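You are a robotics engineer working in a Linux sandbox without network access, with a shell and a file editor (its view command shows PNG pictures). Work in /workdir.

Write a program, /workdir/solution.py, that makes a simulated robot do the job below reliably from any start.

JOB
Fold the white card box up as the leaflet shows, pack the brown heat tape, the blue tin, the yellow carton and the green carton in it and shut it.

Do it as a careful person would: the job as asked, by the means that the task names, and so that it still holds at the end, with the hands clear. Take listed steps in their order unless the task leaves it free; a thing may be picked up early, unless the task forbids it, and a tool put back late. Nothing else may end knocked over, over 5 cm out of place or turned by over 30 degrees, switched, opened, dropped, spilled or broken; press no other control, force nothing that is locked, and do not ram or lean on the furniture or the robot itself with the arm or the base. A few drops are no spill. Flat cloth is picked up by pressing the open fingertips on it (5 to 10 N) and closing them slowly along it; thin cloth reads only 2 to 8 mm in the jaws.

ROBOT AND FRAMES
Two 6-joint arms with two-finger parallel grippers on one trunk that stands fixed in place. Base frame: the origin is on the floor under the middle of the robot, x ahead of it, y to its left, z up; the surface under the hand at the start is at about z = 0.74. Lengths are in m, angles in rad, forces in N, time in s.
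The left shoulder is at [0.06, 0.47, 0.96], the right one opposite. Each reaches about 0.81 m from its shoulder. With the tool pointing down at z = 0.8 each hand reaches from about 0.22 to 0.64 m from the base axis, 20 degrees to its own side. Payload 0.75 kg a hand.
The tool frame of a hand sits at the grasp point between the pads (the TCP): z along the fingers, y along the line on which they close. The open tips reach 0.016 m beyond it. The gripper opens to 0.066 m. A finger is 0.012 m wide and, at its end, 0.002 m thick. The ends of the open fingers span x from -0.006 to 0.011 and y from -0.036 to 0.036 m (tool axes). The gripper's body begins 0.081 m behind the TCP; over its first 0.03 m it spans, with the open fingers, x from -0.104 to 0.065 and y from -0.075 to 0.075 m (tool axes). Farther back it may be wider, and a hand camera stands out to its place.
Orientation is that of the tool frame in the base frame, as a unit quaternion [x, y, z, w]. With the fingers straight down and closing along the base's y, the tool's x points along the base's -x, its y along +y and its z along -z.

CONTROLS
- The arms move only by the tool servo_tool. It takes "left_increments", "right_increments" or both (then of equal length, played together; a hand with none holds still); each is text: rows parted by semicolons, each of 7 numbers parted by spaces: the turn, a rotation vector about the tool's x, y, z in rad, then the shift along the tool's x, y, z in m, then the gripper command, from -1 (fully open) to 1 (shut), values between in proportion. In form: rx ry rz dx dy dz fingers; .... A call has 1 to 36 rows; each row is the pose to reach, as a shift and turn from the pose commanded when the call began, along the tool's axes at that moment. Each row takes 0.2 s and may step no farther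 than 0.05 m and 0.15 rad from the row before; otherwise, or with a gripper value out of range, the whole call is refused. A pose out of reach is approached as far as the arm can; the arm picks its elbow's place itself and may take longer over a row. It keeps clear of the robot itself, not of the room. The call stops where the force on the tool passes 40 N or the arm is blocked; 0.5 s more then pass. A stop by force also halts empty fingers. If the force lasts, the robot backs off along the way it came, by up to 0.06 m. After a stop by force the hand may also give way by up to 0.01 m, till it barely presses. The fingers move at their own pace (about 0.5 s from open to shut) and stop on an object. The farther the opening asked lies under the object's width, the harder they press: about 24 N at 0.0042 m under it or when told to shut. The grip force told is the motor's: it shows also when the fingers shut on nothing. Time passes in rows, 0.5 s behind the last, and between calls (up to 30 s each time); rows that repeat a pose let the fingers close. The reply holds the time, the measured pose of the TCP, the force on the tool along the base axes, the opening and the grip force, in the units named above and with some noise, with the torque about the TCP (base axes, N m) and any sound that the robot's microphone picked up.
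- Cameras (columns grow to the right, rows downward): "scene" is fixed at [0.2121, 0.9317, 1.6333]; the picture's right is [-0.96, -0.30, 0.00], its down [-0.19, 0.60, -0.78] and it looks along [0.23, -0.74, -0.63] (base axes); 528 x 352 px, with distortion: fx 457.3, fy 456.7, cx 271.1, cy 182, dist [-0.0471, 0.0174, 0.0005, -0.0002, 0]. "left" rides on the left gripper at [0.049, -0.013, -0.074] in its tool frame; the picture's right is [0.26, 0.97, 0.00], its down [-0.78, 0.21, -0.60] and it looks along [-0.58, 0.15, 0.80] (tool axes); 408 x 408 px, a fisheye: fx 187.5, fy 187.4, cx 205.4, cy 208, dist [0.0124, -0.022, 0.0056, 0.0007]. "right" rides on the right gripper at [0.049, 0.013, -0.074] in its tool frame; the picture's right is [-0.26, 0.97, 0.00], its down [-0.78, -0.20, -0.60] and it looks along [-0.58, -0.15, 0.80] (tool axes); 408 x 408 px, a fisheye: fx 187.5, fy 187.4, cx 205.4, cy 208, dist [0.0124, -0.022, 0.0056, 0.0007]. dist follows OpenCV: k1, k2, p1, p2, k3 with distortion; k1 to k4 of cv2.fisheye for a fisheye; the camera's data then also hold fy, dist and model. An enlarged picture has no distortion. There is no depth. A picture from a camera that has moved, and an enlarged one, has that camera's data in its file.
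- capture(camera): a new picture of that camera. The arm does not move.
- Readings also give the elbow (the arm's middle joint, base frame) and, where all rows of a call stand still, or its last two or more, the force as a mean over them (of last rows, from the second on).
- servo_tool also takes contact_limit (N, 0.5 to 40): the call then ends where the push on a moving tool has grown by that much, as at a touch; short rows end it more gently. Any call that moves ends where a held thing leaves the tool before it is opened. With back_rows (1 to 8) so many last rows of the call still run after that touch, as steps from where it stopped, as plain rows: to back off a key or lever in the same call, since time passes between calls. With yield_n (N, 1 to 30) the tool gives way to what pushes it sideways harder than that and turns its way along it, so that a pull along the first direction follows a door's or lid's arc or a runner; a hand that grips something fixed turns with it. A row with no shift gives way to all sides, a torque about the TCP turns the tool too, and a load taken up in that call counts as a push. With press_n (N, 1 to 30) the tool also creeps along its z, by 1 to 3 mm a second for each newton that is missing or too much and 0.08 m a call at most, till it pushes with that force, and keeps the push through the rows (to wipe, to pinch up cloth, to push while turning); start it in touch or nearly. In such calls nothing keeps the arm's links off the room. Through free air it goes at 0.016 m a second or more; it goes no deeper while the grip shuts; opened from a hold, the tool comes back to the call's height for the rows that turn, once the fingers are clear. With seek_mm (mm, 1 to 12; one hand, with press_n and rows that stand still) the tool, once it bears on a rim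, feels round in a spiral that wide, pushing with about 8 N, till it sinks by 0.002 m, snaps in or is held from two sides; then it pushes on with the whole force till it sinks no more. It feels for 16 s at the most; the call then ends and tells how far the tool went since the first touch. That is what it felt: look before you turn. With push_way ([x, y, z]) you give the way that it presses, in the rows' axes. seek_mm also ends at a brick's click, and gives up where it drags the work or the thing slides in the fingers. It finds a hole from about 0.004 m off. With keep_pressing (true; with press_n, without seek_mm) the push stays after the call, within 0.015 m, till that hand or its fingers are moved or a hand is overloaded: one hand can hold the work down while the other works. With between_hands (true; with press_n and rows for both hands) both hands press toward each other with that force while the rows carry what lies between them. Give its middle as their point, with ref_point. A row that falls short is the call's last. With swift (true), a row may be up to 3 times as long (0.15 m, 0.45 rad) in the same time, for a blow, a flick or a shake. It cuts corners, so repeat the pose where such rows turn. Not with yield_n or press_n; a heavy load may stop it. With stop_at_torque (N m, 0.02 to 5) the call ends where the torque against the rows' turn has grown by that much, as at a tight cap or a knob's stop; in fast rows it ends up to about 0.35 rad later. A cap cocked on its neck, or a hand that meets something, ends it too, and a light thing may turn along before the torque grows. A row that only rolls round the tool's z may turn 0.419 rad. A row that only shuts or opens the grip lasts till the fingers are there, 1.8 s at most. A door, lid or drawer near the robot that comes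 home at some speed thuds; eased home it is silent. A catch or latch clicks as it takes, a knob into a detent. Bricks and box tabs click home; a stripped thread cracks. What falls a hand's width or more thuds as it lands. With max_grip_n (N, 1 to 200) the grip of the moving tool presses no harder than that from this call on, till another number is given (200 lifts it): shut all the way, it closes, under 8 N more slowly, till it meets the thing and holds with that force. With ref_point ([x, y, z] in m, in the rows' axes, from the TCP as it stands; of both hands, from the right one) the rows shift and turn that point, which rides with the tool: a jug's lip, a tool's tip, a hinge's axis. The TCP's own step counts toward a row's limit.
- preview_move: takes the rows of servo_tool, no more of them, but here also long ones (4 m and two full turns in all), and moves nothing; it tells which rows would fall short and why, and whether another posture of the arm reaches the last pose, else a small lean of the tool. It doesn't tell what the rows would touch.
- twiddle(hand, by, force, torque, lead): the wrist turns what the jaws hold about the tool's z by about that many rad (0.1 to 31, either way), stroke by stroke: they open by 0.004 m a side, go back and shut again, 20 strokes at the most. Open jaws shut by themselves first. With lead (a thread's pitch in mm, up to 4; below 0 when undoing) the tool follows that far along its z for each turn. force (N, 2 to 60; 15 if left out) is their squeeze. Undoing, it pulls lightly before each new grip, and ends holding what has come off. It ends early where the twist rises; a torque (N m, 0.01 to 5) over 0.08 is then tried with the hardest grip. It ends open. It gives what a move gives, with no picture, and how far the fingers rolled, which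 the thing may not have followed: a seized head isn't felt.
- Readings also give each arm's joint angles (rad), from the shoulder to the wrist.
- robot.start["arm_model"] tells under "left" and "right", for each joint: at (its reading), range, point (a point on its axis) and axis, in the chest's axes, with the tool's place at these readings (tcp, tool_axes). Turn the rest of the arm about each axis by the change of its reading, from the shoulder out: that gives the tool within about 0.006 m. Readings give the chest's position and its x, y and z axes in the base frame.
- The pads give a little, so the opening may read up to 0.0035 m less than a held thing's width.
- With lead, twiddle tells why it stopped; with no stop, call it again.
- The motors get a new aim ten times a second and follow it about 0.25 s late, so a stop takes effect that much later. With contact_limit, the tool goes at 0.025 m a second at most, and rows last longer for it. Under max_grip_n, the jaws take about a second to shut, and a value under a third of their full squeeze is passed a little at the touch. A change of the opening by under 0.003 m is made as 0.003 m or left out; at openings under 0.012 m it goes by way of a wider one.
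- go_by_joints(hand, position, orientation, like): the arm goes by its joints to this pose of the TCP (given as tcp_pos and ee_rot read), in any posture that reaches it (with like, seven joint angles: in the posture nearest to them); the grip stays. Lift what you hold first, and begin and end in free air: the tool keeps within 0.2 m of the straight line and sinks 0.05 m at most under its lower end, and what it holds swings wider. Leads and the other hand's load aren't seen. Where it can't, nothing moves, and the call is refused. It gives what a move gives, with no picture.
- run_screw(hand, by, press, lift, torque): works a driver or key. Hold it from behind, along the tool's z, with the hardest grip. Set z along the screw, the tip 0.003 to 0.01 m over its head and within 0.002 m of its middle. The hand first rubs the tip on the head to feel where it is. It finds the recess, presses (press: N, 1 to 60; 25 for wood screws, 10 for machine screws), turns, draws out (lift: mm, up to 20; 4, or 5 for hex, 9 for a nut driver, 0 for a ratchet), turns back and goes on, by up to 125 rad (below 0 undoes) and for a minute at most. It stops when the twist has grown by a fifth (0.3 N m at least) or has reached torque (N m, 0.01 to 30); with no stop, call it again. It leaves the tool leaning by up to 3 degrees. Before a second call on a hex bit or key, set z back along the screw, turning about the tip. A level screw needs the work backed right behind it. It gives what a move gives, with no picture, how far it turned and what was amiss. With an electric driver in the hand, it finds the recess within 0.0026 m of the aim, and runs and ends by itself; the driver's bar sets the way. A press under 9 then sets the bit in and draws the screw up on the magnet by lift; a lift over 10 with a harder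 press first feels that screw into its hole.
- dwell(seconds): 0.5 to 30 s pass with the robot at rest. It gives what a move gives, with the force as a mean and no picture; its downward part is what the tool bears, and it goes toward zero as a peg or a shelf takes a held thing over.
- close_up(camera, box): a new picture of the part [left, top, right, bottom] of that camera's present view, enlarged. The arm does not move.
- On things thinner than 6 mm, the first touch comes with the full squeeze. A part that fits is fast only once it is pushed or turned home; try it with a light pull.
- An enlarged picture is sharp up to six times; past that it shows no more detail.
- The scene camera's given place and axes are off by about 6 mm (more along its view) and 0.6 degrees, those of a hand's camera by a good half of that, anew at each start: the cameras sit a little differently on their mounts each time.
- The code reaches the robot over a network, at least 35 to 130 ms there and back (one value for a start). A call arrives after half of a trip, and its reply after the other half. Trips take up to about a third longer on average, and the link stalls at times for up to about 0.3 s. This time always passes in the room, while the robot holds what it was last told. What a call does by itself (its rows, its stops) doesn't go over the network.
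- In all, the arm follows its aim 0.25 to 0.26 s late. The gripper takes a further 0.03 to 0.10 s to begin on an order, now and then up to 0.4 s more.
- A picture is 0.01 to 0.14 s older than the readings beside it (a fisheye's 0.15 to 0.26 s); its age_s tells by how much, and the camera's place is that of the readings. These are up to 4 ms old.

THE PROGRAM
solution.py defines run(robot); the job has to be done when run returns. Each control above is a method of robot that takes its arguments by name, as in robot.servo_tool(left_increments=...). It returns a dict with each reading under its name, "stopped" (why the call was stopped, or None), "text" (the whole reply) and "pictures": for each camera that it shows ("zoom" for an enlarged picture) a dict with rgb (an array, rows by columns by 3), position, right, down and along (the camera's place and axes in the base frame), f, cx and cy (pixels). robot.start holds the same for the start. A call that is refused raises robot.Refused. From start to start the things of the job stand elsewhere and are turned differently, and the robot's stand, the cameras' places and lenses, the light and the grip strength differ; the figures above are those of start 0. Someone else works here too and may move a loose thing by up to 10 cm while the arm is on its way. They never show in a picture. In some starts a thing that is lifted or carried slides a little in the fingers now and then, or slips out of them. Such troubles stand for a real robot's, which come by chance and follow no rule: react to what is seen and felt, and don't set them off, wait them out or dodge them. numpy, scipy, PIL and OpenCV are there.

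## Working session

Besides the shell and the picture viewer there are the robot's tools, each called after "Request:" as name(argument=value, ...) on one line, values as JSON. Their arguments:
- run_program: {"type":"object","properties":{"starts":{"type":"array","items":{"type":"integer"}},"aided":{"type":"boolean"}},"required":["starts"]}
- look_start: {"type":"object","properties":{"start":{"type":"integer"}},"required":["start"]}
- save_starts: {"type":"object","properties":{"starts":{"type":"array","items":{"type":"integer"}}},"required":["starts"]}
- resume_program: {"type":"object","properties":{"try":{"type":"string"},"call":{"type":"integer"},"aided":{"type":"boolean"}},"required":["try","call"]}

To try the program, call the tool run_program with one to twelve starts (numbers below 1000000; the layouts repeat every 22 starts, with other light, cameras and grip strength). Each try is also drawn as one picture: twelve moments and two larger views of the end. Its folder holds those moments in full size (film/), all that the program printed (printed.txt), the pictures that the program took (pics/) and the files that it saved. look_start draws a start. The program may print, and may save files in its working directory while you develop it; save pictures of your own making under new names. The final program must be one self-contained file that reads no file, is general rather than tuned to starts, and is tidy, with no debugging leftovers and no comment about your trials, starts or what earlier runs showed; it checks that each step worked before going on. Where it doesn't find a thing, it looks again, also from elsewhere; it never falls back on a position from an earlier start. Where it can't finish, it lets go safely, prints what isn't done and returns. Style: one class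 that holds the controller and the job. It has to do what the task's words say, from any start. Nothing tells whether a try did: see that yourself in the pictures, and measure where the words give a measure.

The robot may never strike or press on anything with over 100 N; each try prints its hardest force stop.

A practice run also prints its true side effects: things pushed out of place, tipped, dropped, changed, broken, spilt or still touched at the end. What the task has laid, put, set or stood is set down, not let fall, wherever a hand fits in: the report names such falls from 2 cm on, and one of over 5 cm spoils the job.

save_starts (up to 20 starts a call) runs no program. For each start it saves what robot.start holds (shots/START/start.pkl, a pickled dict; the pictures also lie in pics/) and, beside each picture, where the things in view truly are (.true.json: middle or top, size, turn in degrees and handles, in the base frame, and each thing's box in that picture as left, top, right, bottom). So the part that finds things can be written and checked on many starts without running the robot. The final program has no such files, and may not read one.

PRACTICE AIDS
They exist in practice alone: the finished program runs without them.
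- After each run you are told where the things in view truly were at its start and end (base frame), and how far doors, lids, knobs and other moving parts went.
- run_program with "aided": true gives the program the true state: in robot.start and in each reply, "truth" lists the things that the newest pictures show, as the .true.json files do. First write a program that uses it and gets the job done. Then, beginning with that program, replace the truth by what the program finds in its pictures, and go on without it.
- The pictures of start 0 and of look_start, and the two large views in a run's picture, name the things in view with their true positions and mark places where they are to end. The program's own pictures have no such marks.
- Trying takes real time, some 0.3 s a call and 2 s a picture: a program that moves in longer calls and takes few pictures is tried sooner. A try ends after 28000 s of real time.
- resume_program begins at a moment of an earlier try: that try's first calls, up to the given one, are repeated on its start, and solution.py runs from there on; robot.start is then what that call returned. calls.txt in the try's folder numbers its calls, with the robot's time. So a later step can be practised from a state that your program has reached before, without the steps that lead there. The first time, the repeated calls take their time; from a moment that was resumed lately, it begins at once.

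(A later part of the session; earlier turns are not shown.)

```bash
cd /workdir
python3 dev/sum.py 082 | cut -c1-700
```

```text
== 082_start33 | s-:5 s-:12 s+:3 s+:8 top:18 w-:4 w-:8 w-:11 w+:4 w+:9 w+:13 flap:5 flap:14
    <room 40>; #138 back ear+ -13/T-1; <sides 176>; #196 side- 84/T78; <ears 231>; #242 top 9/T2; #242 inner 9/T16; #245 top 9/T2; #245 inner 9/T16; #257 top 9/T3; #257 inner 8/T18; <wall 286>; <lid 453>; <packing 548>; <box 577>; <end 579>
== 082_start34 | s-:5 s-:9 s-:14 s+:3 s+:8
    <room 48>; #150 back ear+ -8/T-1; <sides 177>; <end 239>
    PR: FAIL stage 2 Trouble('squaring the side- panel did not work')
== 082_start35 | s-:3 s-:10 s+:0 s+:4 s+:8 s+:12 top:0 top:21 w-:2 w-:6 w-:10 w+:0 w+:7 w+:11 flap:4 flap:14
    <room 61>; <sides 237>; <ears 292>; #311 top 10/T3; #311 inner 10/T18; #314 top 10/T3; #314 inner 10/T18; #326 top 10/T3; #326 inner 9/T19; #335 top 11/T3; #335 inner 10/T19; #340 top 10/T3; #340 inner 10/T19; <wall 381>; <lid 564>; #577 STOP pack_item, carry, move  the tool; the commanded pose is now the measured ; #588 tilt; #592 tilt; #596 tilt; #600 tilt; #604 tilt; #606 tilt; #608 tilt; #618 flap 47/T69; #622 tilt; #626 tilt; #630 tilt; #634 tilt; #638 tilt; #642 tilt; <end 642>
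    PR: packing the brown heat tape: stopped in row 15 (left hand): the held thing left the tool; the commanded pose is now the measured one // packing the brown heat tape: it is not in the fingers // FAIL stage 5 Trouble('the brown heat tape cannot be found')
== 082_start36 | s-:5 s-:12 s+:0 s+:3 s+:7 s+:12 top:19 w-:4 w-:10 w-:13 w+:4 w+:9 w+:13 flap:4 flap:14
    <room 58>; #151 back ear+ -15/T-5; #160 back ear+ -15/T-5; <sides 202>; <ears 263>; #274 top 10/T4; #274 inner 9/T15; #278 top 10/T4; #278 inner 9/T15; #290 top 11/T5; #290 inner 9/T16; #300 STOP roll_front, lock_front, move the tool; the commanded pose is now the measured o; <wall 322>; #351 stroke FAILED; <lid 498>; <packing 581>; #590 flap 71/T63; #590 back ear+ 90/T96; #590 back ear- 90/T96; <box 607>; <end 609>
    PR: lifting the wing- panel: the box is not where it was
== 082_start37 | s-:6 s-:14 s+:4 s+:10
    <room 50>; #84 front ear- -5/T-11; #137 back ear+ -13/T-6; <sides 153>; #157 front ear- -5/T-11; #162 front ear- -5/T-11; #166 front ear- -5/T-11; #169 front ear- -5/T-11; #173 front ear- -5/T-11; <end 215>
    PR: FAIL stage 2 Trouble('squaring the side- panel did not work')
== 082_start38 | s-:4 s-:12 s+:0 s+:6 s+:10
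    <room 48>; #166 back ear+ -16/T-0; <sides 182>; <end 243>
    PR: FAIL stage 2 Trouble('squaring the side- panel did not work')
== 082_start39 | 
    #26 get_bearings FAILED; #48 short (row 3: the arm would meet the robot's body; short by 0.013 m and 0.035 rad); #54 drift r 7.2 mm 1.82 deg; #63 short (row 2: the arm would meet the robot's body; short by 0.005 m and 0.0 rad); #69 drift r 6.1 mm 0.26 deg; #78 short (row 2: the arm would meet the robot's body; short by 0.004 m and 0.0 rad); #93 short (row 3: the arm would meet the robot's body; short by 0.015 m and 0.035 rad); #99 drift r 10.4 mm 2.45 deg; #108 short (row 2: the arm would meet the robot's body; short by 0.005 m and 0.0 rad); #123 short (row 3: the arm would meet the robot's body; short by 0.017 m and 0.052 rad); #129 drift r 9.5 mm 2.52 deg; <end 133>
    PR: sliding the box: a move fell short // sliding the box: a move fell short // sliding the box: a move fell short // sliding the box: a move fell short // sliding the box: a move fell short // sliding the box: a move fell short // FAIL stage 0 Trouble('sliding the box did not work')
== 082_start41 | s-:4 s-:11 s+:3 s+:9 top:5 top:14 w-:0 w-:6 w-:10 w-:14 w+:4 w+:10 w+:13 flap:3 flap:12
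    <room 30>; #106 back ear+ -18/T-1; #118 back ear+ -15/T-1; <sides 134>; <ears 187>; #207 inner 6/T12; #211 inner 6/T12; #223 inner 8/T14; #232 inner 8/T14; #237 inner 8/T14; #269 drift r 7.3 mm 0.40 deg; <wall 275>; <lid 467>; <packing 550>; #562 back 92/T33; #562 lid 87/T-0; #579 lid 93/T-2; #579 flap 86/T57; #579 shut_lid FAILED; #583 lid 5/T-2; #610 back 88/T27; #632 back 88/T27; #654 back ear+ 90/T96; #654 back ear- 90/T96; <box 671>; <end 676>
    PR: shutting the lid: it has sprung open // shutting the lid: the left hand cannot reach a place // shutting the lid: the left hand cannot reach a place
== 082_start42 | s-:4 s-:12 s+:4 s+:10 top:19 w-:3 w-:9 w-:13 w+:4 w+:11 flap:4 flap:14
    <room 48>; #146 back ear+ -13/T-1; #155 back ear+ -13/T-1; <sides 184>; #204 side- 85/T78; #204 back ear- 99/T92; #211 side- 84/T78; #211 back ear- 99/T92; #215 back ear- 99/T92; #219 back ear- 99/T92; #222 back ear- 98/T92; #226 back ear- 98/T92; #231 back ear- 98/T92; #236 back ear- 98/T92; <ears 239>; #250 top 10/T4; #250 inner 9/T15; #253 top 10/T4; #253 inner 9/T15; #265 inner 9/T16; <wall 293>; <lid 468>; <packing 537>; <box 564>; <end 566>
== 082_start43 | s-:5 s-:12 s+:4 s+:10 top:9 w-:0 w-:0 w-:0 w-:0 w-:0 w-:0 w-:0 w-:3 w-:7 w-:14 w+:0 w+:3 w+:5 w+:13 flap:3 flap:11
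    <room 58>; <sides 186>; #195 side- 78/T86; #195 front ear+ -2/T-13; #199 side- 80/T86; #202 side- 79/T86; #202 back ear- -2/T-16; <ears 240>; #264 front ear+ 86/T92; <wall 294>; <lid 550>; <packing 627>; #630 back ear+ 73/T90; #637 back 85/T91; #637 lid 76/T70; <box 654>; <end 656>
== 082_start46 | s-:6 s-:14 s+:3 s+:10 top:19 w-:0 w-:0 w-:0 w-:0 w-:0 w-:0 w-:0 w-:0 w-:0 w-:0 w-:0 w-:0
    <room 57>; #144 back ear+ -16/T-1; #157 back ear+ -13/T-7; <sides 184>; <ears 240>; #250 top 9/T2; #250 inner 9/T17; #253 top 9/T2; #253 inner 8/T17; #265 top 9/T2; #265 inner 8/T18; <wall 295>; <end 409>
    PR: FAIL stage 4 Trouble('lifting the wing- panel did not work')
== 082_start47 | s-:2 s-:6 s-:11 s+:3 s+:9 s+:12 top:19 w-:4 w-:11 w+:4 w+:12 flap:5 flap:14
    <room 69>; <sides 222>; <ears 277>; #288 top 10/T3; #288 inner 9/T16; #292 top 10/T3; #292 inner 9/T16; #304 top 10/T4; #304 inner 8/T17; <wall 337>; <lid 490>; <packing 566>; <box 595>; <end 597>
```

```bash
cd /workdir && for s in 34 37; do echo == $s; sed -n '/making room/,$p' runs/082_start$s/log.txt | grep "^#\|over" | grep -v "lever_up\|stroke\|drag" | cut -c1-130; done
```

```text
== 34
#97 hold_down r 390 57 -5.8 fit 0.91/155 (T+5 +6 +1)
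  #108 over | side- 146 | front ear- -28 | back ear- -28 (T+5 +5)
#110 step l 389 57 -6.0 fit 0.91/221 (T+6 +5 +1) | side- 85 | front ear- -12 | back ear- -12
#137 hold_down r 377 57 -3.6 fit 0.91/145 (T+6 +8 +1) | side- 85
  #148 over | side+ 136 | front ear+ -3 | back ear+ -3 (T+2 +9)
#150 step l 374 60 -1.1 fit 0.86/143 (T+5 +5 +1) | side+ 80 | front ear+ -1 | back ear+ -8/T-1
  #160 over | side+ 145 | front ear+ -24 | back ear+ -24 (T+5 +5)
#162 step l 374 60 -0.9 fit 0.93/153 (T+5 +5 +1) | side+ 86 | front ear+ -9 | back ear+ -9
  #172 over | side+ 148 | front ear+ -36 | back ear+ -36 (T+5 +5)
#174 step l 374 60 -0.7 fit 0.92/157 (T+4 +5 +1) | side+ 88 | front ear+ -16 | back ear+ -16
#181 hold_down l 373 60 -0.6 fit 0.89/197 (T+5 +5 +1) | front ear- -12
#186 fold_ear r 375 60 -0.6 fit 0.79/142 (T+3 +5 +1)
  #188 over | side+ 80 | back ear+ 161 (T+3 +5)
#190 fold_ear r 375 60 -0.6 fit 0.82/126 (T+3 +5 +1) | side+ 83/T79 | side- ~82 | back ear+ 91/T88
#192 fold_ear r 375 59 -0.8 fit 0.78/188 (T+3 +6 +1) | side+ 81/T79 | side- 85 | back ear+ ~90
  #194 over | side- 80 | back ear+ 88 | back ear- 162 (T+3 +6)
#196 fold_ear r 375 60 -0.6 fit 0.81/125 (T+3 +5 +1) | side+ ~81 | back ear- 89
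#203 hold_down r 375 60 -0.7 fit 0.85/189 (T+3 +5 +1) | side+ 79 | front ear- ~-13
#208 fold_ear l 375 60 -0.6 fit 0.88/160 (T+3 +5 +1)
  #210 over | front ear+ 168 (T+3 +5)
#212 fold_ear l 374 61 -0.5 fit 0.84/183 (T+4 +4 +0) | side+ 77 | front ear+ 92
#215 fold_ear l 374 61 -0.3 fit 0.77/215 (T+4 +4 +0) | front ear- -12
  #217 over | side- 78 | front ear- 165 (T+4 +4)
#219 fold_ear l 374 61 -0.3 fit 0.86/167 (T+4 +4 +0) | side- 76 | front ear- 90
#224 square_side l 374 61 -0.3 fit 0.83/194 (T+4 +4 +0) | side- 86
#229 square_side l 374 61 -0.4 fit 0.81/197 (T+4 +4 +0)
#234 square_side l 375 60 -0.6 fit 0.83/196 (T+4 +4 +1)
#239 square_side l 376 60 -1.0 fit 0.81/194 (T+4 +4 -0)
== 37
#71 hold_down r 384 62 -8.1 fit 0.93/139 (T+5 +1 +0)
  #82 over | side- 146 | front ear- -27 | back ear- -27 (T+4 -0)
#84 step l 385 64 -8.4 fit 0.79/247 (T+3 -2 +0) | side- 85 | front ear- -5/T-11 | back ear- -11
#111 hold_down r 371 66 -6.4 fit 0.92/138 (T+4 +1 +0) | side- 85
  #122 over | side+ 136 | front ear+ -4 | back ear+ -4 (T+1 +1)
#124 step l 369 69 -4.5 fit 0.86/138 (T+3 -2 +1) | side+ 80 | side- 82/T85 | front ear+ -1 | back ear+ -1
  #135 over | side+ 143 | front ear+ -19 | back ear+ -19 (T+3 -2)
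#137 step l 368 69 -4.4 fit 0.84/147 (T+4 -2 +0) | side+ 85 | side- 82/T85 | front ear+ -6 | back ear+ -13/T-6
  #148 over | side+ 146 | front ear+ -28 | back ear+ -28 (T+4 -2)
#150 step l 368 68 -4.2 fit 0.83/154 (T+4 -1 +0) | side+ 87 | side- 82/T85 | front ear+ -12 | back ear+ -12
#157 hold_down l 368 69 -4.2 fit 0.86/217 (T+4 -2 +0) | front ear- -5/T-11
#162 fold_ear r 369 68 -4.2 fit 0.75/119 (T+2 -1 +0) | side- 82/T85 | front ear- -5/T-11
  #164 over | side+ 78 | back ear+ 164 (T+2 -1)
#166 fold_ear r 368 68 -4.2 fit 0.81/140 (T+3 -1 +0) | side- 82/T85 | front ear- -5/T-11 | back ear+ 90
#169 fold_ear r 369 67 -4.3 fit 0.77/185 (T+2 -0 +0) | front ear- -5/T-11 | back ear+ ~92
  #171 over | side- 79 | back ear+ 90 | back ear- 164 (T+2 -0)
#173 fold_ear r 369 68 -4.0 fit 0.80/140 (T+2 -1 -0) | side- 81/T79 | front ear- -5/T-11 | back ear- 93/T90
#180 hold_down r 369 67 -4.1 fit 0.79/184 (T+3 -0 +0) | front ear- ~-5
#185 fold_ear l 370 68 -4.2 fit 0.82/157 (T+2 -1 +0)
  #187 over | front ear+ 164 (T+2 -2)
#189 fold_ear l 369 68 -4.2 fit 0.76/179 (T+3 -2 +0) | front ear+ 90
#192 fold_ear l 369 69 -4.1 fit 0.78/226 (T+3 -3 +0) | front ear- -11
  #194 over | front ear- 164 (T+3 -3)
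#196 fold_ear l 369 69 -4.1 fit 0.78/187 (T+3 -3 +0) | side- 76 | front ear- 90
#201 square_side l 370 68 -3.9 fit 0.78/195 (T+2 -2 -0) | side- 85
#206 square_side l 370 68 -4.0 fit 0.79/208 (T+2 -2 -0)
#210 square_side l 370 68 -4.2 fit 0.79/209 (T+2 -2 +0)
#215 square_side l 371 67 -4.4 fit 0.79/204 (T+2 -2 -1)
```

```bash
cd /workdir && wc -l src/*.py && cat mk.sh && cat exp/all.py && cat src/c_job.py | sed -n 1,470p
```

```text
   447 src/a_base.py
   524 src/b_ctrl.py
   923 src/c_job.py
   151 src/dev.py
  2045 total
#!/bin/bash
# mk.sh exp.py [run_folder_prefix call]: builds a development solution.py
cd /workdir
cat src/[a-c]_*.py src/dev.py > solution.py
if [ -n "$2" ]; then python3 -c "
import sys,zlib,base64,pickle,glob
d=pickle.loads(zlib.decompress(open(glob.glob('runs/$2*/snaps.z')[0],'rb').read()))[0][int('$3')]
print('import zlib,base64\nCK=zlib.decompress(base64.b64decode(%r))'%base64.b64encode(zlib.compress(d)))" >> solution.py; fi
cat $1 >> solution.py
python3 -m py_compile solution.py


def job(j):
    j.go()

    # ------------------------------------------------------------ getting about

    def planned(self, hand):
        return self.true_tool(hand, self.plan[hand])[0]

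    def at(self, tip, R):
        """Tool pose with the middle of the fingertips at a point; both given in the box's frame."""
        return self.box() @ pose(R, np.asarray(tip, float) - R @ TIP)

    def leaning(self, hand, lean):
        """Tool axes for a hand that leans to its own side, with its camera on that side."""
        return axes((0, -SIDE[hand] * np.sin(lean * DEG), -np.cos(lean * DEG)), SIDE[hand] * Y)

    def reach(self, hand, target, opening, hold=0):
        """Go through free air to a pose, by way of a height that clears the box."""
        top = max(apply(frame, np.c_[o, 0 * o[:, 0]])[:, 2].max() for frame, o in zip(self.frames(), PANELS.outline))
        start, end = (self.lifted(hand, T, max(top + 0.03, TABLE_Z + 0.07) - apply(T, TIP)[2]) for T in (self.planned(hand), target))
        self.travel(hand, [(start, self.asked[hand]), (end, opening), (target, opening)], hold)

    def arrive(self, hand, target, opening, hold=1):
        """Reach a pose close to the box, and make up what the arm lacks of it."""
        self.reach(hand, target, opening, hold)
        self.settle(hand, within=2 * MM, tries=1, hold=hold)

    def lifted(self, hand, tool, by):
        """A tool pose raised by so much, and drawn towards the shoulder where it would else be out of reach."""
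        tool = shift(max(by, 0) * Z) @ tool
        arm = apply(tool, -0.2 * Z) - self.arm[hand].point[1]
        return shift(-max(np.linalg.norm(arm) - WRIST_REACH, 0) * 1.1 * unit(arm * (1, 1, 0))) @ tool

    def let_go(self, hand):
        """Take the push and the squeeze off a hand and lift it."""
        opening = max(self.opening[hand] + 5 * MM * (self.reply[hand + '_grip_force'] > 3), self.asked[hand])
        start = self.planned(hand)
        eased = [(start, opening, self.push[hand] * t) for t in (0.6, 0.3, 0)]
        self.move(speed=0.1, **{hand: eased + [self.lifted(hand, start, 50 * MM)]})

    def stand_by(self, hand):
        """Park a hand. It always comes in the same way, so its readings there tell which pose a stop has left commanded."""
        if self.push[hand].any():
            self.let_go(hand)
        q = self.parking[hand]
        if np.abs(self.plan[hand] - q).max() > 1e-6:
            self.reach(hand, self.true_tool(hand, q + 3 * DEG)[0], self.asked[hand])
            self.play({hand: [(q + t * DEG, self.asked[hand], np.zeros(3)) for t in (3, 1.5, 0)]}, hold=2)
            reading = forward(self.arm[hand], self.q[hand])[0]
            drift = reading @ inv(self.parked.setdefault(hand, reading))
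            off = np.linalg.norm(gap(reading, self.parked[hand]).reshape(2, 3), axis=1)
            self.note_drift(hand, off)
            if hand in self.interrupted and (off > (5 * MM, 0.8 * DEG)).any():
                self.aim[hand] = drift @ self.aim[hand]
            self.interrupted.discard(hand)

    def overlook(self, hand, ahead=0.0):
        """Bring a hand's camera high over the table, turned forward by this angle."""
        self.stand_by(OTHER[hand])
        R = turn(-Y * ahead * DEG) @ turn(-X * SIDE[hand] * 12 * DEG) @ axes(-Z, -X)
        self.reach(hand, pose(R, (0.41 + 0.003 * ahead, 0.04 + SIDE[hand] * 0.07, TABLE_Z + 0.22)), JAW_MAX, hold=3)

    def hold_down(self, hand, u, v, lean, opening, force):
        """Press the box to the table with the open fingertips, unless the hand does so already."""
        if self.push[hand].any():
            return
        R = self.leaning(hand, lean)
        height = CARD / 2 - ((finger_corners(1, opening)[:4] - TIP) @ R[2]).min()
        self.reach(hand, self.at((u, v, height + 60 * MM), R), opening, hold=2)
        self.look(hand)
        on = self.at((u, v, height), R)
        self.move(speed=0.08, **{hand: shift(5 * MM * Z) @ on})
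        self.move(speed=0.02, hold=1, **{hand: [on, (on, opening, -force * Z)]})

    # ------------------------------------------------------------ trying till it has worked

    def until(self, what, done, step, creases=(), tries=4):
        """Repeat a step, which is told the number of the attempt, till it is seen to have worked."""
        for attempt in range(tries):
            if done():
                return
            try:
                self.keep_place()
                step(attempt)
            except Setback as setback:
                print(f'{what}: {setback}')
                self.recover(creases)
        if not done():
            raise Trouble(f'{what} did not work')

    def withdraw(self):
        self.carrying = False
        for hand in HANDS:
            if apply(self.tool(hand), TIP)[2] < TABLE_Z + 0.13:
                self.let_go(hand)
        for hand in HANDS:
            self.stand_by(hand)

    def recover(self, creases):
        """Take the hands away and see anew how the box lies."""
        self.withdraw()
        for name in creases:
            self.expect(name, self.fold(name), 25)
        self.find_box()

    def find_box(self):
        for hand, ahead in (('left', -5), ('right', -5), ('left', -20), ('right', 10)):
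            try:
                self.overlook(hand, ahead)
                self.look(hand, 6 * MM, ANYWHERE, least=0.55)
                return self.stand_by(hand)
            except Setback:
                continue
        raise Trouble('the box cannot be found')

    def calibrate(self, hand):
        """Learn a hand's errors from pictures of the flat blank and of its own fingertips."""
        side = SIDE[hand]
        self.overlook(hand)
        self.learn_white(self.look(hand, ANYWHERE, far=0))
        centre = np.array([0.35, 0.03 + side * 0.06, TABLE_Z + 0.095])
        for yaw, tilt, offset in ((0, (0, 0), (0, 0, 0)), (0.6, (-0.5, 0.4), (-0.03, 0, -0.02)), (-1.5, (-0.5, -0.1), (0.07, -0.05, -0.02))):
            R = turn((side * tilt[0], tilt[1], 0)) @ turn(Z * side * yaw) @ axes(-Z, -X)
            self.travel(hand, [(pose(R, centre + np.multiply(offset, (1, side, 1))), JAW_MAX)], hold=3)
            if yaw == 0:
                self.fit_fingers(hand, make_view(self.robot.close_up(camera=hand, box=[110, 110, 310, 310])['pictures']['zoom']))
            self.look(hand, 0, far=0)

    def get_bearings(self):
        for hand in HANDS:
            for attempt in range(4):
                known = self.x.copy(), self.cov.copy()
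                try:
                    self.calibrate(hand)
                    break
                except Setback:
                    self.x, self.cov = known
            else:
                raise Trouble('the blank cannot be found')
        try:
            self.overlook('left')
            self.look('left', 0, far=0)
        except Setback:
            self.find_box()

    # ------------------------------------------------------------ sliding the box

    def lies_at(self, place, within):
        off = gap(self.box(), place)
        return abs(off[0]) < within and abs(off[1]) < 1.5 * within and abs(off[5]) < 8 * within

    def keep_place(self):
        if self.place is not None and not self.lies_at(self.place, 11 * MM):
            self.withdraw()
            self.slide_box(self.place)

    def assume_box(self, place):
        self.x[SLOT['box'][[0, 1, 5]]] = *place[:2, 3], rotvec(place)[2]

    def drag_blank(self, place, force):
        """Slide the blank under the fingertips of both hands."""
        spots = {'left': (-0.02, 0.03, CARD / 2), 'right': (0.045, -0.2, CARD / 2)}

        def touch(hand, box, up=0.0, force=0.0, way=0):
            R = self.leaning(hand, 14)
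            return pose(R, apply(box, spots[hand]) + (up + MM) * Z - R @ TIP), 4 * MM, force * (0.35 * way - Z)

        for hand in HANDS:
            self.reach(hand, *touch(hand, self.box(), 60 * MM)[:2], hold=2)
        self.look('left')
        start = self.box()
        self.move(speed=0.08, **{h: touch(h, start, 5 * MM) for h in HANDS})
        self.move(speed=0.02, hold=1, **{h: [touch(h, start), touch(h, start, 0, force)] for h in HANDS})
        steps = 1 + int(max(np.linalg.norm(gap(touch(h, start)[0], touch(h, place)[0])) for h in HANDS) / (8 * MM))
        beyond = about(apply(place, -0.085 * Y), Z, np.clip(0.4 * gap(start, place)[5], -4 * DEG, 4 * DEG)) @ place
        path = [blend(start, beyond, t) for t in np.linspace(0, 1, steps + 1)[1:]]
        ways = {h: unit(apply(beyond, spots[h]) - apply(start, spots[h]) + 1e-6) for h in HANDS}
        self.move(speed=0.1, hold=2, **{h: [touch(h, box, 0, force, ways[h]) for box in path] for h in HANDS})
        self.note('dragged', 'left'); self.note('dragged', 'right')
        self.assume_box(place)
        self.move(speed=0.12, hold=3, **{h: [touch(h, beyond, 0, force * t) for t in np.linspace(1, -0.2, 7)]
                                         + [(touch(h, place, 110 * MM)[0], JAW_MAX)] for h in HANDS})
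        self.look('left', 10 * MM)

    def lead_box(self, place):
        """Slide the box by its front wall."""
        x, y, _ = self.box()[:3, 3]
        R = turn(Y * np.interp(x - 0.6 * y, (0.31, 0.5), (4, 27)) * DEG) @ axes(-Z, -X)
        hold = pose(R, (np.clip(0.37 - x, -0.04, 0.05), 0.0683, 0.025) - R @ TIP)

        def above(box, height):
            return self.lifted('left', box @ hold, height)

        self.stand_by('right')
        self.reach('left', above(self.box(), 80 * MM), JAW_MAX, hold=3)
        self.look('left')
        start = self.box()
        self.arrive('left', above(start, 25 * MM), 26 * MM)
        self.move(speed=0.05, left=start @ hold)
        self.move(hold=5, grip=14, left=(start @ hold, 0))
        self.move(speed=0.05, hold=2, grip=14, left=[blend(start, place, t) @ hold for t in np.linspace(0.1, 1, 10)])
        self.note('led', 'left')
        self.assume_box(place)
        self.move(speed=0.08, hold=3, left=[(place @ hold, opening * MM) for opening in (10, 14, 20, 26)]
                  + [above(place, 25 * MM), (above(place, 90 * MM), JAW_MAX)])
        self.look('left', 6 * MM)

    def slide_box(self, place):
        """Bring the box to a working place, and keep it there from now on."""
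        self.place = None
        self.until('sliding the box', lambda: self.lies_at(place, 6 * MM),
                   lambda attempt: self.lead_box(place) if self.locked else self.drag_blank(place, 6 + attempt), tries=6)
        self.place = place
        for hand in HANDS:
            self.stand_by(hand)

    # ------------------------------------------------------------ working at a crease

    def crease(self, name, along=0.0, towards=Y, lean=0.0):
        """A frame on a crease of the blank as it lies on the table: x leads out over the flat panel, z is up.

        The hand's camera is to be on the side of the box's direction `towards`, and the hand leans that way."""
        i = PANELS.index[name]
        way = PANELS.way[i]
        frame = self.box() @ pose(np.c_[way, np.cross(Z, way), Z], PANELS.pivot[i])
        facing = np.sign(frame[:3, 1] @ self.box()[:3, :3] @ towards)
        return SimpleNamespace(frame=frame @ shift(facing * along * Y), outer=facing, inner=-facing,
                               upright=axes((0, -facing * np.sin(lean * DEG), -np.cos(lean * DEG)), facing * Y))

    def footed(self, crease, roll, opening, finger, out, height):
        """Tool pose rolled over the crease, with one fingertip this far out from it and this high."""
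        R = turn(-Y * roll * DEG) @ crease.upright
        place = out * X - R @ (TIP + finger * opening / 2 * Y)
        place[2] = height - (finger_corners(finger, opening)[:4] @ R[2]).min()
        return crease.frame @ pose(R, place)

    def lever_up(self, hand, name, width, start, top, rest, **how):
        """One stroke: a finger pins the card inside the crease, the other grips the panel's rim and rolls it up.

        The pinning finger slides if the jaws squeeze harder than it presses, so the squeeze grows only once it bears
        the whole press. The rim is let down gently: if it snaps back, it keeps nothing of the stroke."""
        inset = 58 * MM - width

        def span(angle):
            across, _, up = turn(-Y * angle * DEG) @ (width, 0, -CARD / 2) + (inset, 0, -CARD / 2 - width * np.sin(start * DEG))
            return np.arctan2(up, across) / DEG + np.interp(angle - start, (0, 8, 30), (0, 0.7, 1.5)), np.hypot(across, up)

        def pinned(roll, opening, height=CARD / 2):
            return self.footed(crease, roll, opening, crease.inner, -inset - MM, height)

        def stroke(angle, inward=0.0):
            roll, opening = span(angle)
            return pinned(roll, opening - MM), opening - 10 * MM, crease.frame[:3, :3] @ (-inward, 0, -15)

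        def beside(off, height):
            return self.footed(crease, low - 2, wide, crease.outer, wide - inset + off, height), wide

        crease, (low, wide) = self.crease(name, **how), span(start)
        if np.linalg.norm(gap(self.planned(hand), beside(6 * MM, 25 * MM)[0])[:3]) > 30 * MM:
            self.reach(hand, *beside(6 * MM, 25 * MM), hold=2)
            self.look(hand)
            crease = self.crease(name, **how)
        self.move(speed=0.06, hold=1, **{hand: [beside(6 * MM, height * MM) for height in (22, 9, 6)]})
        self.settle(hand, within=MM)
        self.move(speed=0.02, hold=1, firm=True, **{hand: [beside(5 * MM, -CARD / 2), beside(-MM, -CARD / 2)]
                                                    + [(pinned(low, wide), wide, -force * Z) for force in (0, 7, 15)]})
        self.move(speed=0.07, hold=3, firm=True, grip=10, **{hand: stroke(start)})
        self.note('squeezed ' + name, hand, wide)
        self.move(speed=0.07, firm=True, grip=10, **{hand: [stroke(a) for a in np.linspace(start, start + 5, 6)[1:]]})
        self.move(speed=0.07, hold=10, firm=True, grip=15, **{hand: [stroke(a, 2) for a in np.linspace(start + 5, top, 9)[1:]]})
        self.note('top %.0f>%.0f' % (start, top), hand, span(top)[1])
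        roll, openings = span(rest)[0], np.linspace(self.opening[hand], JAW_MAX, 7)
        eased = [(pinned(roll, w, CARD / 2 + up * MM), w, -force * Z)
                 for w, up, force in zip(openings, (0, 0, 0.5, 1.5, 3, 4.5, 6), (9, 4, 0, 0, 0, 0, 0))]
        self.move(speed=0.1, hold=2, grip=15, **{hand: [stroke(a) for a in np.linspace(top, rest, 5)[1:]] + eased + [pinned(0, JAW_MAX, 35 * MM)]})

    def lift_rim(self, hand, names, width, **how):
        """Lever a flat panel (the last of these creases) till its rim stays far enough off the table to be caught.

        The finger gets little hold on a rim that lies flat, so the strokes grow as the rim rises."""
        def slope():
            return max(sum(self.fold(name) for name in names), 0)

        def stroke(attempt):
            start = slope()
            top = start + (44 if len(names) > 1 else min(16 + 2 * start, 26)) * (1, 1, 0.8)[attempt % 3]
            self.lever_up(hand, names[0], width, start, top, max(top - 12 * len(names), start + 4), **how)
            for name in names:
                self.expect(name, start / len(names) + 5, 5)
            self.look(hand, least=0.62)

        self.until(f'lifting the {names[-1]} panel', lambda: slope() > 8, stroke, names, tries=12)

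    def swing(self, hand, name, links, shapes, rest, torque, opening, hold, dwell=0, **how):
        """Carry a raised rim round with the pad of the outer finger, through these angles of its creases and back."""
        roll, depth = -10, 10 * MM

        def stop(angles, back=0.0, effort=1.0):
            headings = np.cumsum(angles) * DEG
            ways = np.c_[np.cos(headings), 0 * headings, np.sin(headings)]
            normal = np.cross(ways[-1], Y)
            rim = links @ ways - normal * CARD / 2
            slant = max(headings[-1], (84.4 + roll) * DEG)
            dip = min(depth, (rim[2] + CARD / 2 - 0.5 * MM) / np.sin(slant))
            out, _, height = rim - dip * np.array([np.cos(slant), 0, np.sin(slant)])
            bent = np.clip((angles[0] - shapes[0][0]) / (shapes[-1][0] - shapes[0][0]), 0, 1)
            force = normal * torque * np.sqrt(bent) / (np.sum(links) - depth) - ways[-1] * np.interp(headings[-1] / DEG, (35, 70), (3, 0))
            return self.footed(crease, roll, opening, crease.outer, out + back, height), opening, effort * crease.frame[:3, :3] @ force

        crease = self.crease(name, **how)
        self.arrive(hand, shift(20 * MM * Z) @ stop(shapes[0], 6 * MM, 0)[0], opening)
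        self.hold_down(OTHER[hand], **hold)
        crease = self.crease(name, **how)
        self.move(speed=0.08, **{hand: stop(shapes[0], 6 * MM, 0)})
        self.follow(hand, [stop(shapes[0], 0, 0)] + [stop(angles) for angles in (*shapes, shapes[-1], shapes[-1])], speed=0.04, braced=True)
        if dwell:
            self.take(self.robot.dwell(seconds=dwell))
        self.note('swung', hand); self.peek(hand, 'over')
        self.trim[hand] *= 0
        clear = stop(rest, 9 * MM, 0)[0]
        back = [stop(angles, 0, 0.3) for angles in np.linspace(shapes[-1], rest, 5)]
        self.move(speed=0.06, hold=2, braced=True, **{hand: back + [clear, shift(30 * MM * Z) @ clear]})

    def fold_over(self, hand, name, width, angle, least, lever, **how):
        """Fold a panel that lies on the table so far over that it springs back no farther than to the least angle."""
        def step(attempt):
            self.lift_rim(hand, [name], width, **lever)
            shapes = np.linspace(self.fold(name), min(angle + 4 * attempt, 177), 13)[:, None]
            self.swing(hand, name, np.array([width]), shapes, [least], **how)
            self.expect(name, least + 4, 7)
            for ear, parent in zip(PANELS.names, PANELS.parent):
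                if parent == PANELS.index[name]:
                    self.expect(ear, -17, 8)
            self.look(hand)

        self.until(f'folding the {name} panel', lambda: self.fold(name) > least, step, [name])
        self.stand_by(OTHER[hand])

    def fold_sides(self):
        for name, u, lever_lean, lean in (('side-', 15 * MM, 5, 14), ('side+', -15 * MM, 10, 22)):
            self.fold_over('left', name, 37 * MM, 149, 86.5, dict(along=0.045, lean=lever_lean),
                           hold=dict(u=u, v=-0.045, lean=36, opening=0.05, force=17),
                           torque=0.17, opening=0.05, dwell=5, along=0.045, lean=lean)

    def crease_lid(self):
        """Crease the wings square and the flap less than square: its spring is what holds the lid shut."""
        for name, u, lever_lean, lean in (('wing-', 0.01, 3, 8), ('wing+', 0, 8, 18)):
            self.fold_over('right', name, 29.3 * MM, 168, 86, dict(towards=-Y, along=0.025, lean=lever_lean),
                           hold=dict(u=u, v=-0.12, lean=30, opening=0.06, force=20),
                           torque=0.19, opening=0.035, towards=-Y, along=0.025, lean=lean)
        self.fold_over('right', 'flap', 29.3 * MM, 130, 60, dict(towards=-X),
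                       hold=dict(u=0, v=-0.095, lean=28, opening=0.03, force=20), torque=0.13, opening=0.028, towards=-X)

    # ------------------------------------------------------------ pushing at a panel that stands free

    def frames_with(self, **angles):
        folds = self.x[SLOT['folds']].copy()
        for name, angle in angles.items():
            folds[PANELS.index[name]] = angle * DEG
        return dict(zip(PANELS.names, panel_frames(self.box(), folds)))

    def against(self, frame, name, point, R, opening=0.0, finger=0):
        """Tool pose with a fingertip (0: both) at a point of a panel, backed off till it just touches the outer face."""
        tool = pose(R, apply(frame, (*point, 0)) - R @ (TIP + finger * opening / 2 * Y))
        points = apply(inv(frame) @ tool, finger_points(opening, (finger,) if finger else (1, -1)))
        depth = points[covers(PANELS.index[name], points, MM), 2].max() + CARD / 2
        return shift(-depth * frame[:3, 2]) @ tool

    def fold_ear(self, hand, name, angle):
        i, lean, rest = PANELS.index[name], 18, 90
        side = np.sign(PANELS.pivot[i, 0])
        finger = side * np.sign(self.leaning(hand, lean)[0, 1])

        def stop(a, back=0.0, force=0.0, up=0.0):
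            frame, opening = self.frames_with(**{name: a})[name], np.interp(a, (-20, 30), (38, 28)) * MM
            point = (side * (SIDE_U + np.interp(a, (0, 90), (8, 15)) * MM), PANELS.way[i, 1] * (EAR_V + 34 * MM))
            R = self.box()[:3, :3] @ turn(Y * side * np.interp(a, (-30, 0, 120), (2, 5, 0)) * DEG) @ self.leaning(hand, lean)
            place = self.against(frame, name, point, R, opening, finger)
            return shift(frame[:3, :3] @ (side * up, 0, -back)) @ place, opening, force * frame[:3, 2]

        self.hold_down(OTHER[hand], 0, -SIDE[hand] * 0.092, lean=26, opening=0.06, force=14)
        self.arrive(hand, *stop(self.fold(name), 11 * MM, up=40 * MM)[:2], hold=2)
        self.expect(name, self.fold(name), 5)
        self.look(hand, MM)
        start = self.fold(name)
        self.move(speed=0.06, hold=8, **{hand: [stop(start, 11 * MM, up=35 * MM), stop(start, 10 * MM)]
                                         + [stop(a, 0, 1.2) for a in np.linspace(start, angle, 14)]})
        self.peek(hand, 'over')
        self.move(speed=0.07, hold=2, **{hand: [stop(a) for a in np.linspace(angle, rest, 5)]
                                         + [stop(rest, 14 * MM), stop(rest, 14 * MM, up=40 * MM)]})
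        self.expect(name, 84, 7)
        self.expect(PANELS.names[PANELS.parent[i]], self.fold(PANELS.names[PANELS.parent[i]]) - 2, 3)
        self.look(hand, MM)

    def square_side(self, name, lean, angle):
        """Nudge a side that has sagged outward back to upright."""
        R = self.box()[:3, :3] @ self.leaning('left', lean)
        point = (np.sign(PANELS.pivot[PANELS.index[name], 0]) * (SIDE_U + 26 * MM), 0.04)

        def stop(a, back=0.0, force=0.0):
            frame = self.frames_with(**{name: a})[name]
            return shift(-back * frame[:3, 2]) @ self.against(frame, name, point, R), 0, force * frame[:3, 2]

        self.hold_down('right', 0, -0.092, lean=26, opening=0.06, force=14)
        start = self.fold(name)
        first = stop(start, 10 * MM)[0]
        self.arrive('left', shift(25 * MM * Z) @ first, 0)
        self.move(speed=0.04, hold=10, left=[first] + [stop(a, 0, 2) for a in np.linspace(start, angle, 4)])
        self.move(speed=0.05, hold=2, left=[first, (shift(35 * MM * Z) @ first, 30 * MM)])
        self.expect(name, 89, 4)
        self.look('left', MM)

    def fold_ears(self):
        for hand, end in (('right', 'back'), ('left', 'front')):
            for h in HANDS:
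                self.stand_by(h)
            for name in (end + ' ear+', end + ' ear-'):
                self.until(f'folding the {name}', lambda: self.fold(name) > 72,
                           lambda attempt: self.fold_ear(hand, name, 160 + 4 * attempt), [name])
        for name, lean in (('side-', 10), ('side+', 18)):
            self.until(f'squaring the {name} panel', lambda: self.fold(name) > 86.5,
                       lambda attempt: self.square_side(name, lean, 95 + 4 * attempt), [name])
        self.stand_by('right')

    # ------------------------------------------------------------ the front wall

    def front_shape(self):
        return np.array([self.fold(name) for name in FRONT])

    def raise_front(self, attempt):
        self.lift_rim('left', FRONT[1:], 41.8 * MM, towards=-X)
        rest = (46, 10, 10)
        self.swing('left', 'front', np.array([38.1, 6.7, 35.1]) * MM, np.linspace(self.front_shape(), (89, 22, 22), 14), rest,
                   torque=0.16, opening=0.04, hold=FRONT_HOLD, towards=-X)
        for name, angle, spread in zip(FRONT, rest, (18, 6, 6)):
            self.expect(name, angle, spread)
        self.look('left', MM)

    def astride(self, shape, lean, opening=None, back=0.0, force=0.0, reach=27 * MM):
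        """The left hand over the front wall: one fingertip on the inner wall, the other this far off the outer one."""
        crease = self.crease('front', towards=-X)
        frames = self.frames_with(**dict(zip(FRONT, shape)))
        R = crease.frame[:3, :3] @ turn(Y * lean * DEG) @ crease.upright
        inner, front = frames['inner'], frames['front']
        place = shift(-back * inner[:3, 2]) @ self.against(inner, 'inner', (0, 0.1164 + reach), R, 0, crease.inner)
        across = crease.outer * R[:, 1]
        if opening is None:
            opening = (apply(inv(front) @ place, TIP)[2] + CARD / 2) / -(across @ front[:3, 2])
        return shift(across * opening / 2) @ place, opening, force * inner[:3, 2]

    def roll_front(self, attempt):
        """Roll the front wall over the ears, till the jaws hold it between them."""
        def pinch(shape, lean, squeeze):
            place, opening, _ = self.astride(shape, lean, reach=29 * MM)
            return place, opening - squeeze * MM

        def outside(front, back=0.0, force=0.0):
            frame, crease = self.frames_with(front=front)['front'], self.crease('front', towards=-X)
            R = crease.frame[:3, :3] @ turn(Y * 32 * DEG) @ crease.upright
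            place = self.against(frame, 'front', (0, 0.1), R, 0.056, crease.outer)
            return shift(-back * frame[:3, 2]) @ place, 0.056, force * frame[:3, 2]

        self.hold_down('right', **FRONT_HOLD)
        start = self.front_shape()
        upright, over = np.maximum(start, (87, 14, 30)), np.maximum(start, (88, 78, 36))
        if start[1:].sum() < 60:
            first = self.astride(start, 28, 0.048, 10 * MM)
            path = [self.astride(a, 28, 0.048, 0, 2) for a in np.linspace(start, upright, 6)]
            further = [self.astride(a, 28, 0.048, 0, 4) for a in np.linspace(upright, over, 6)]
        else:
            first = outside(start[0], 7 * MM)
            path = [outside(a, 0, 3) for a in np.linspace(start[0], 87, 6)]
```

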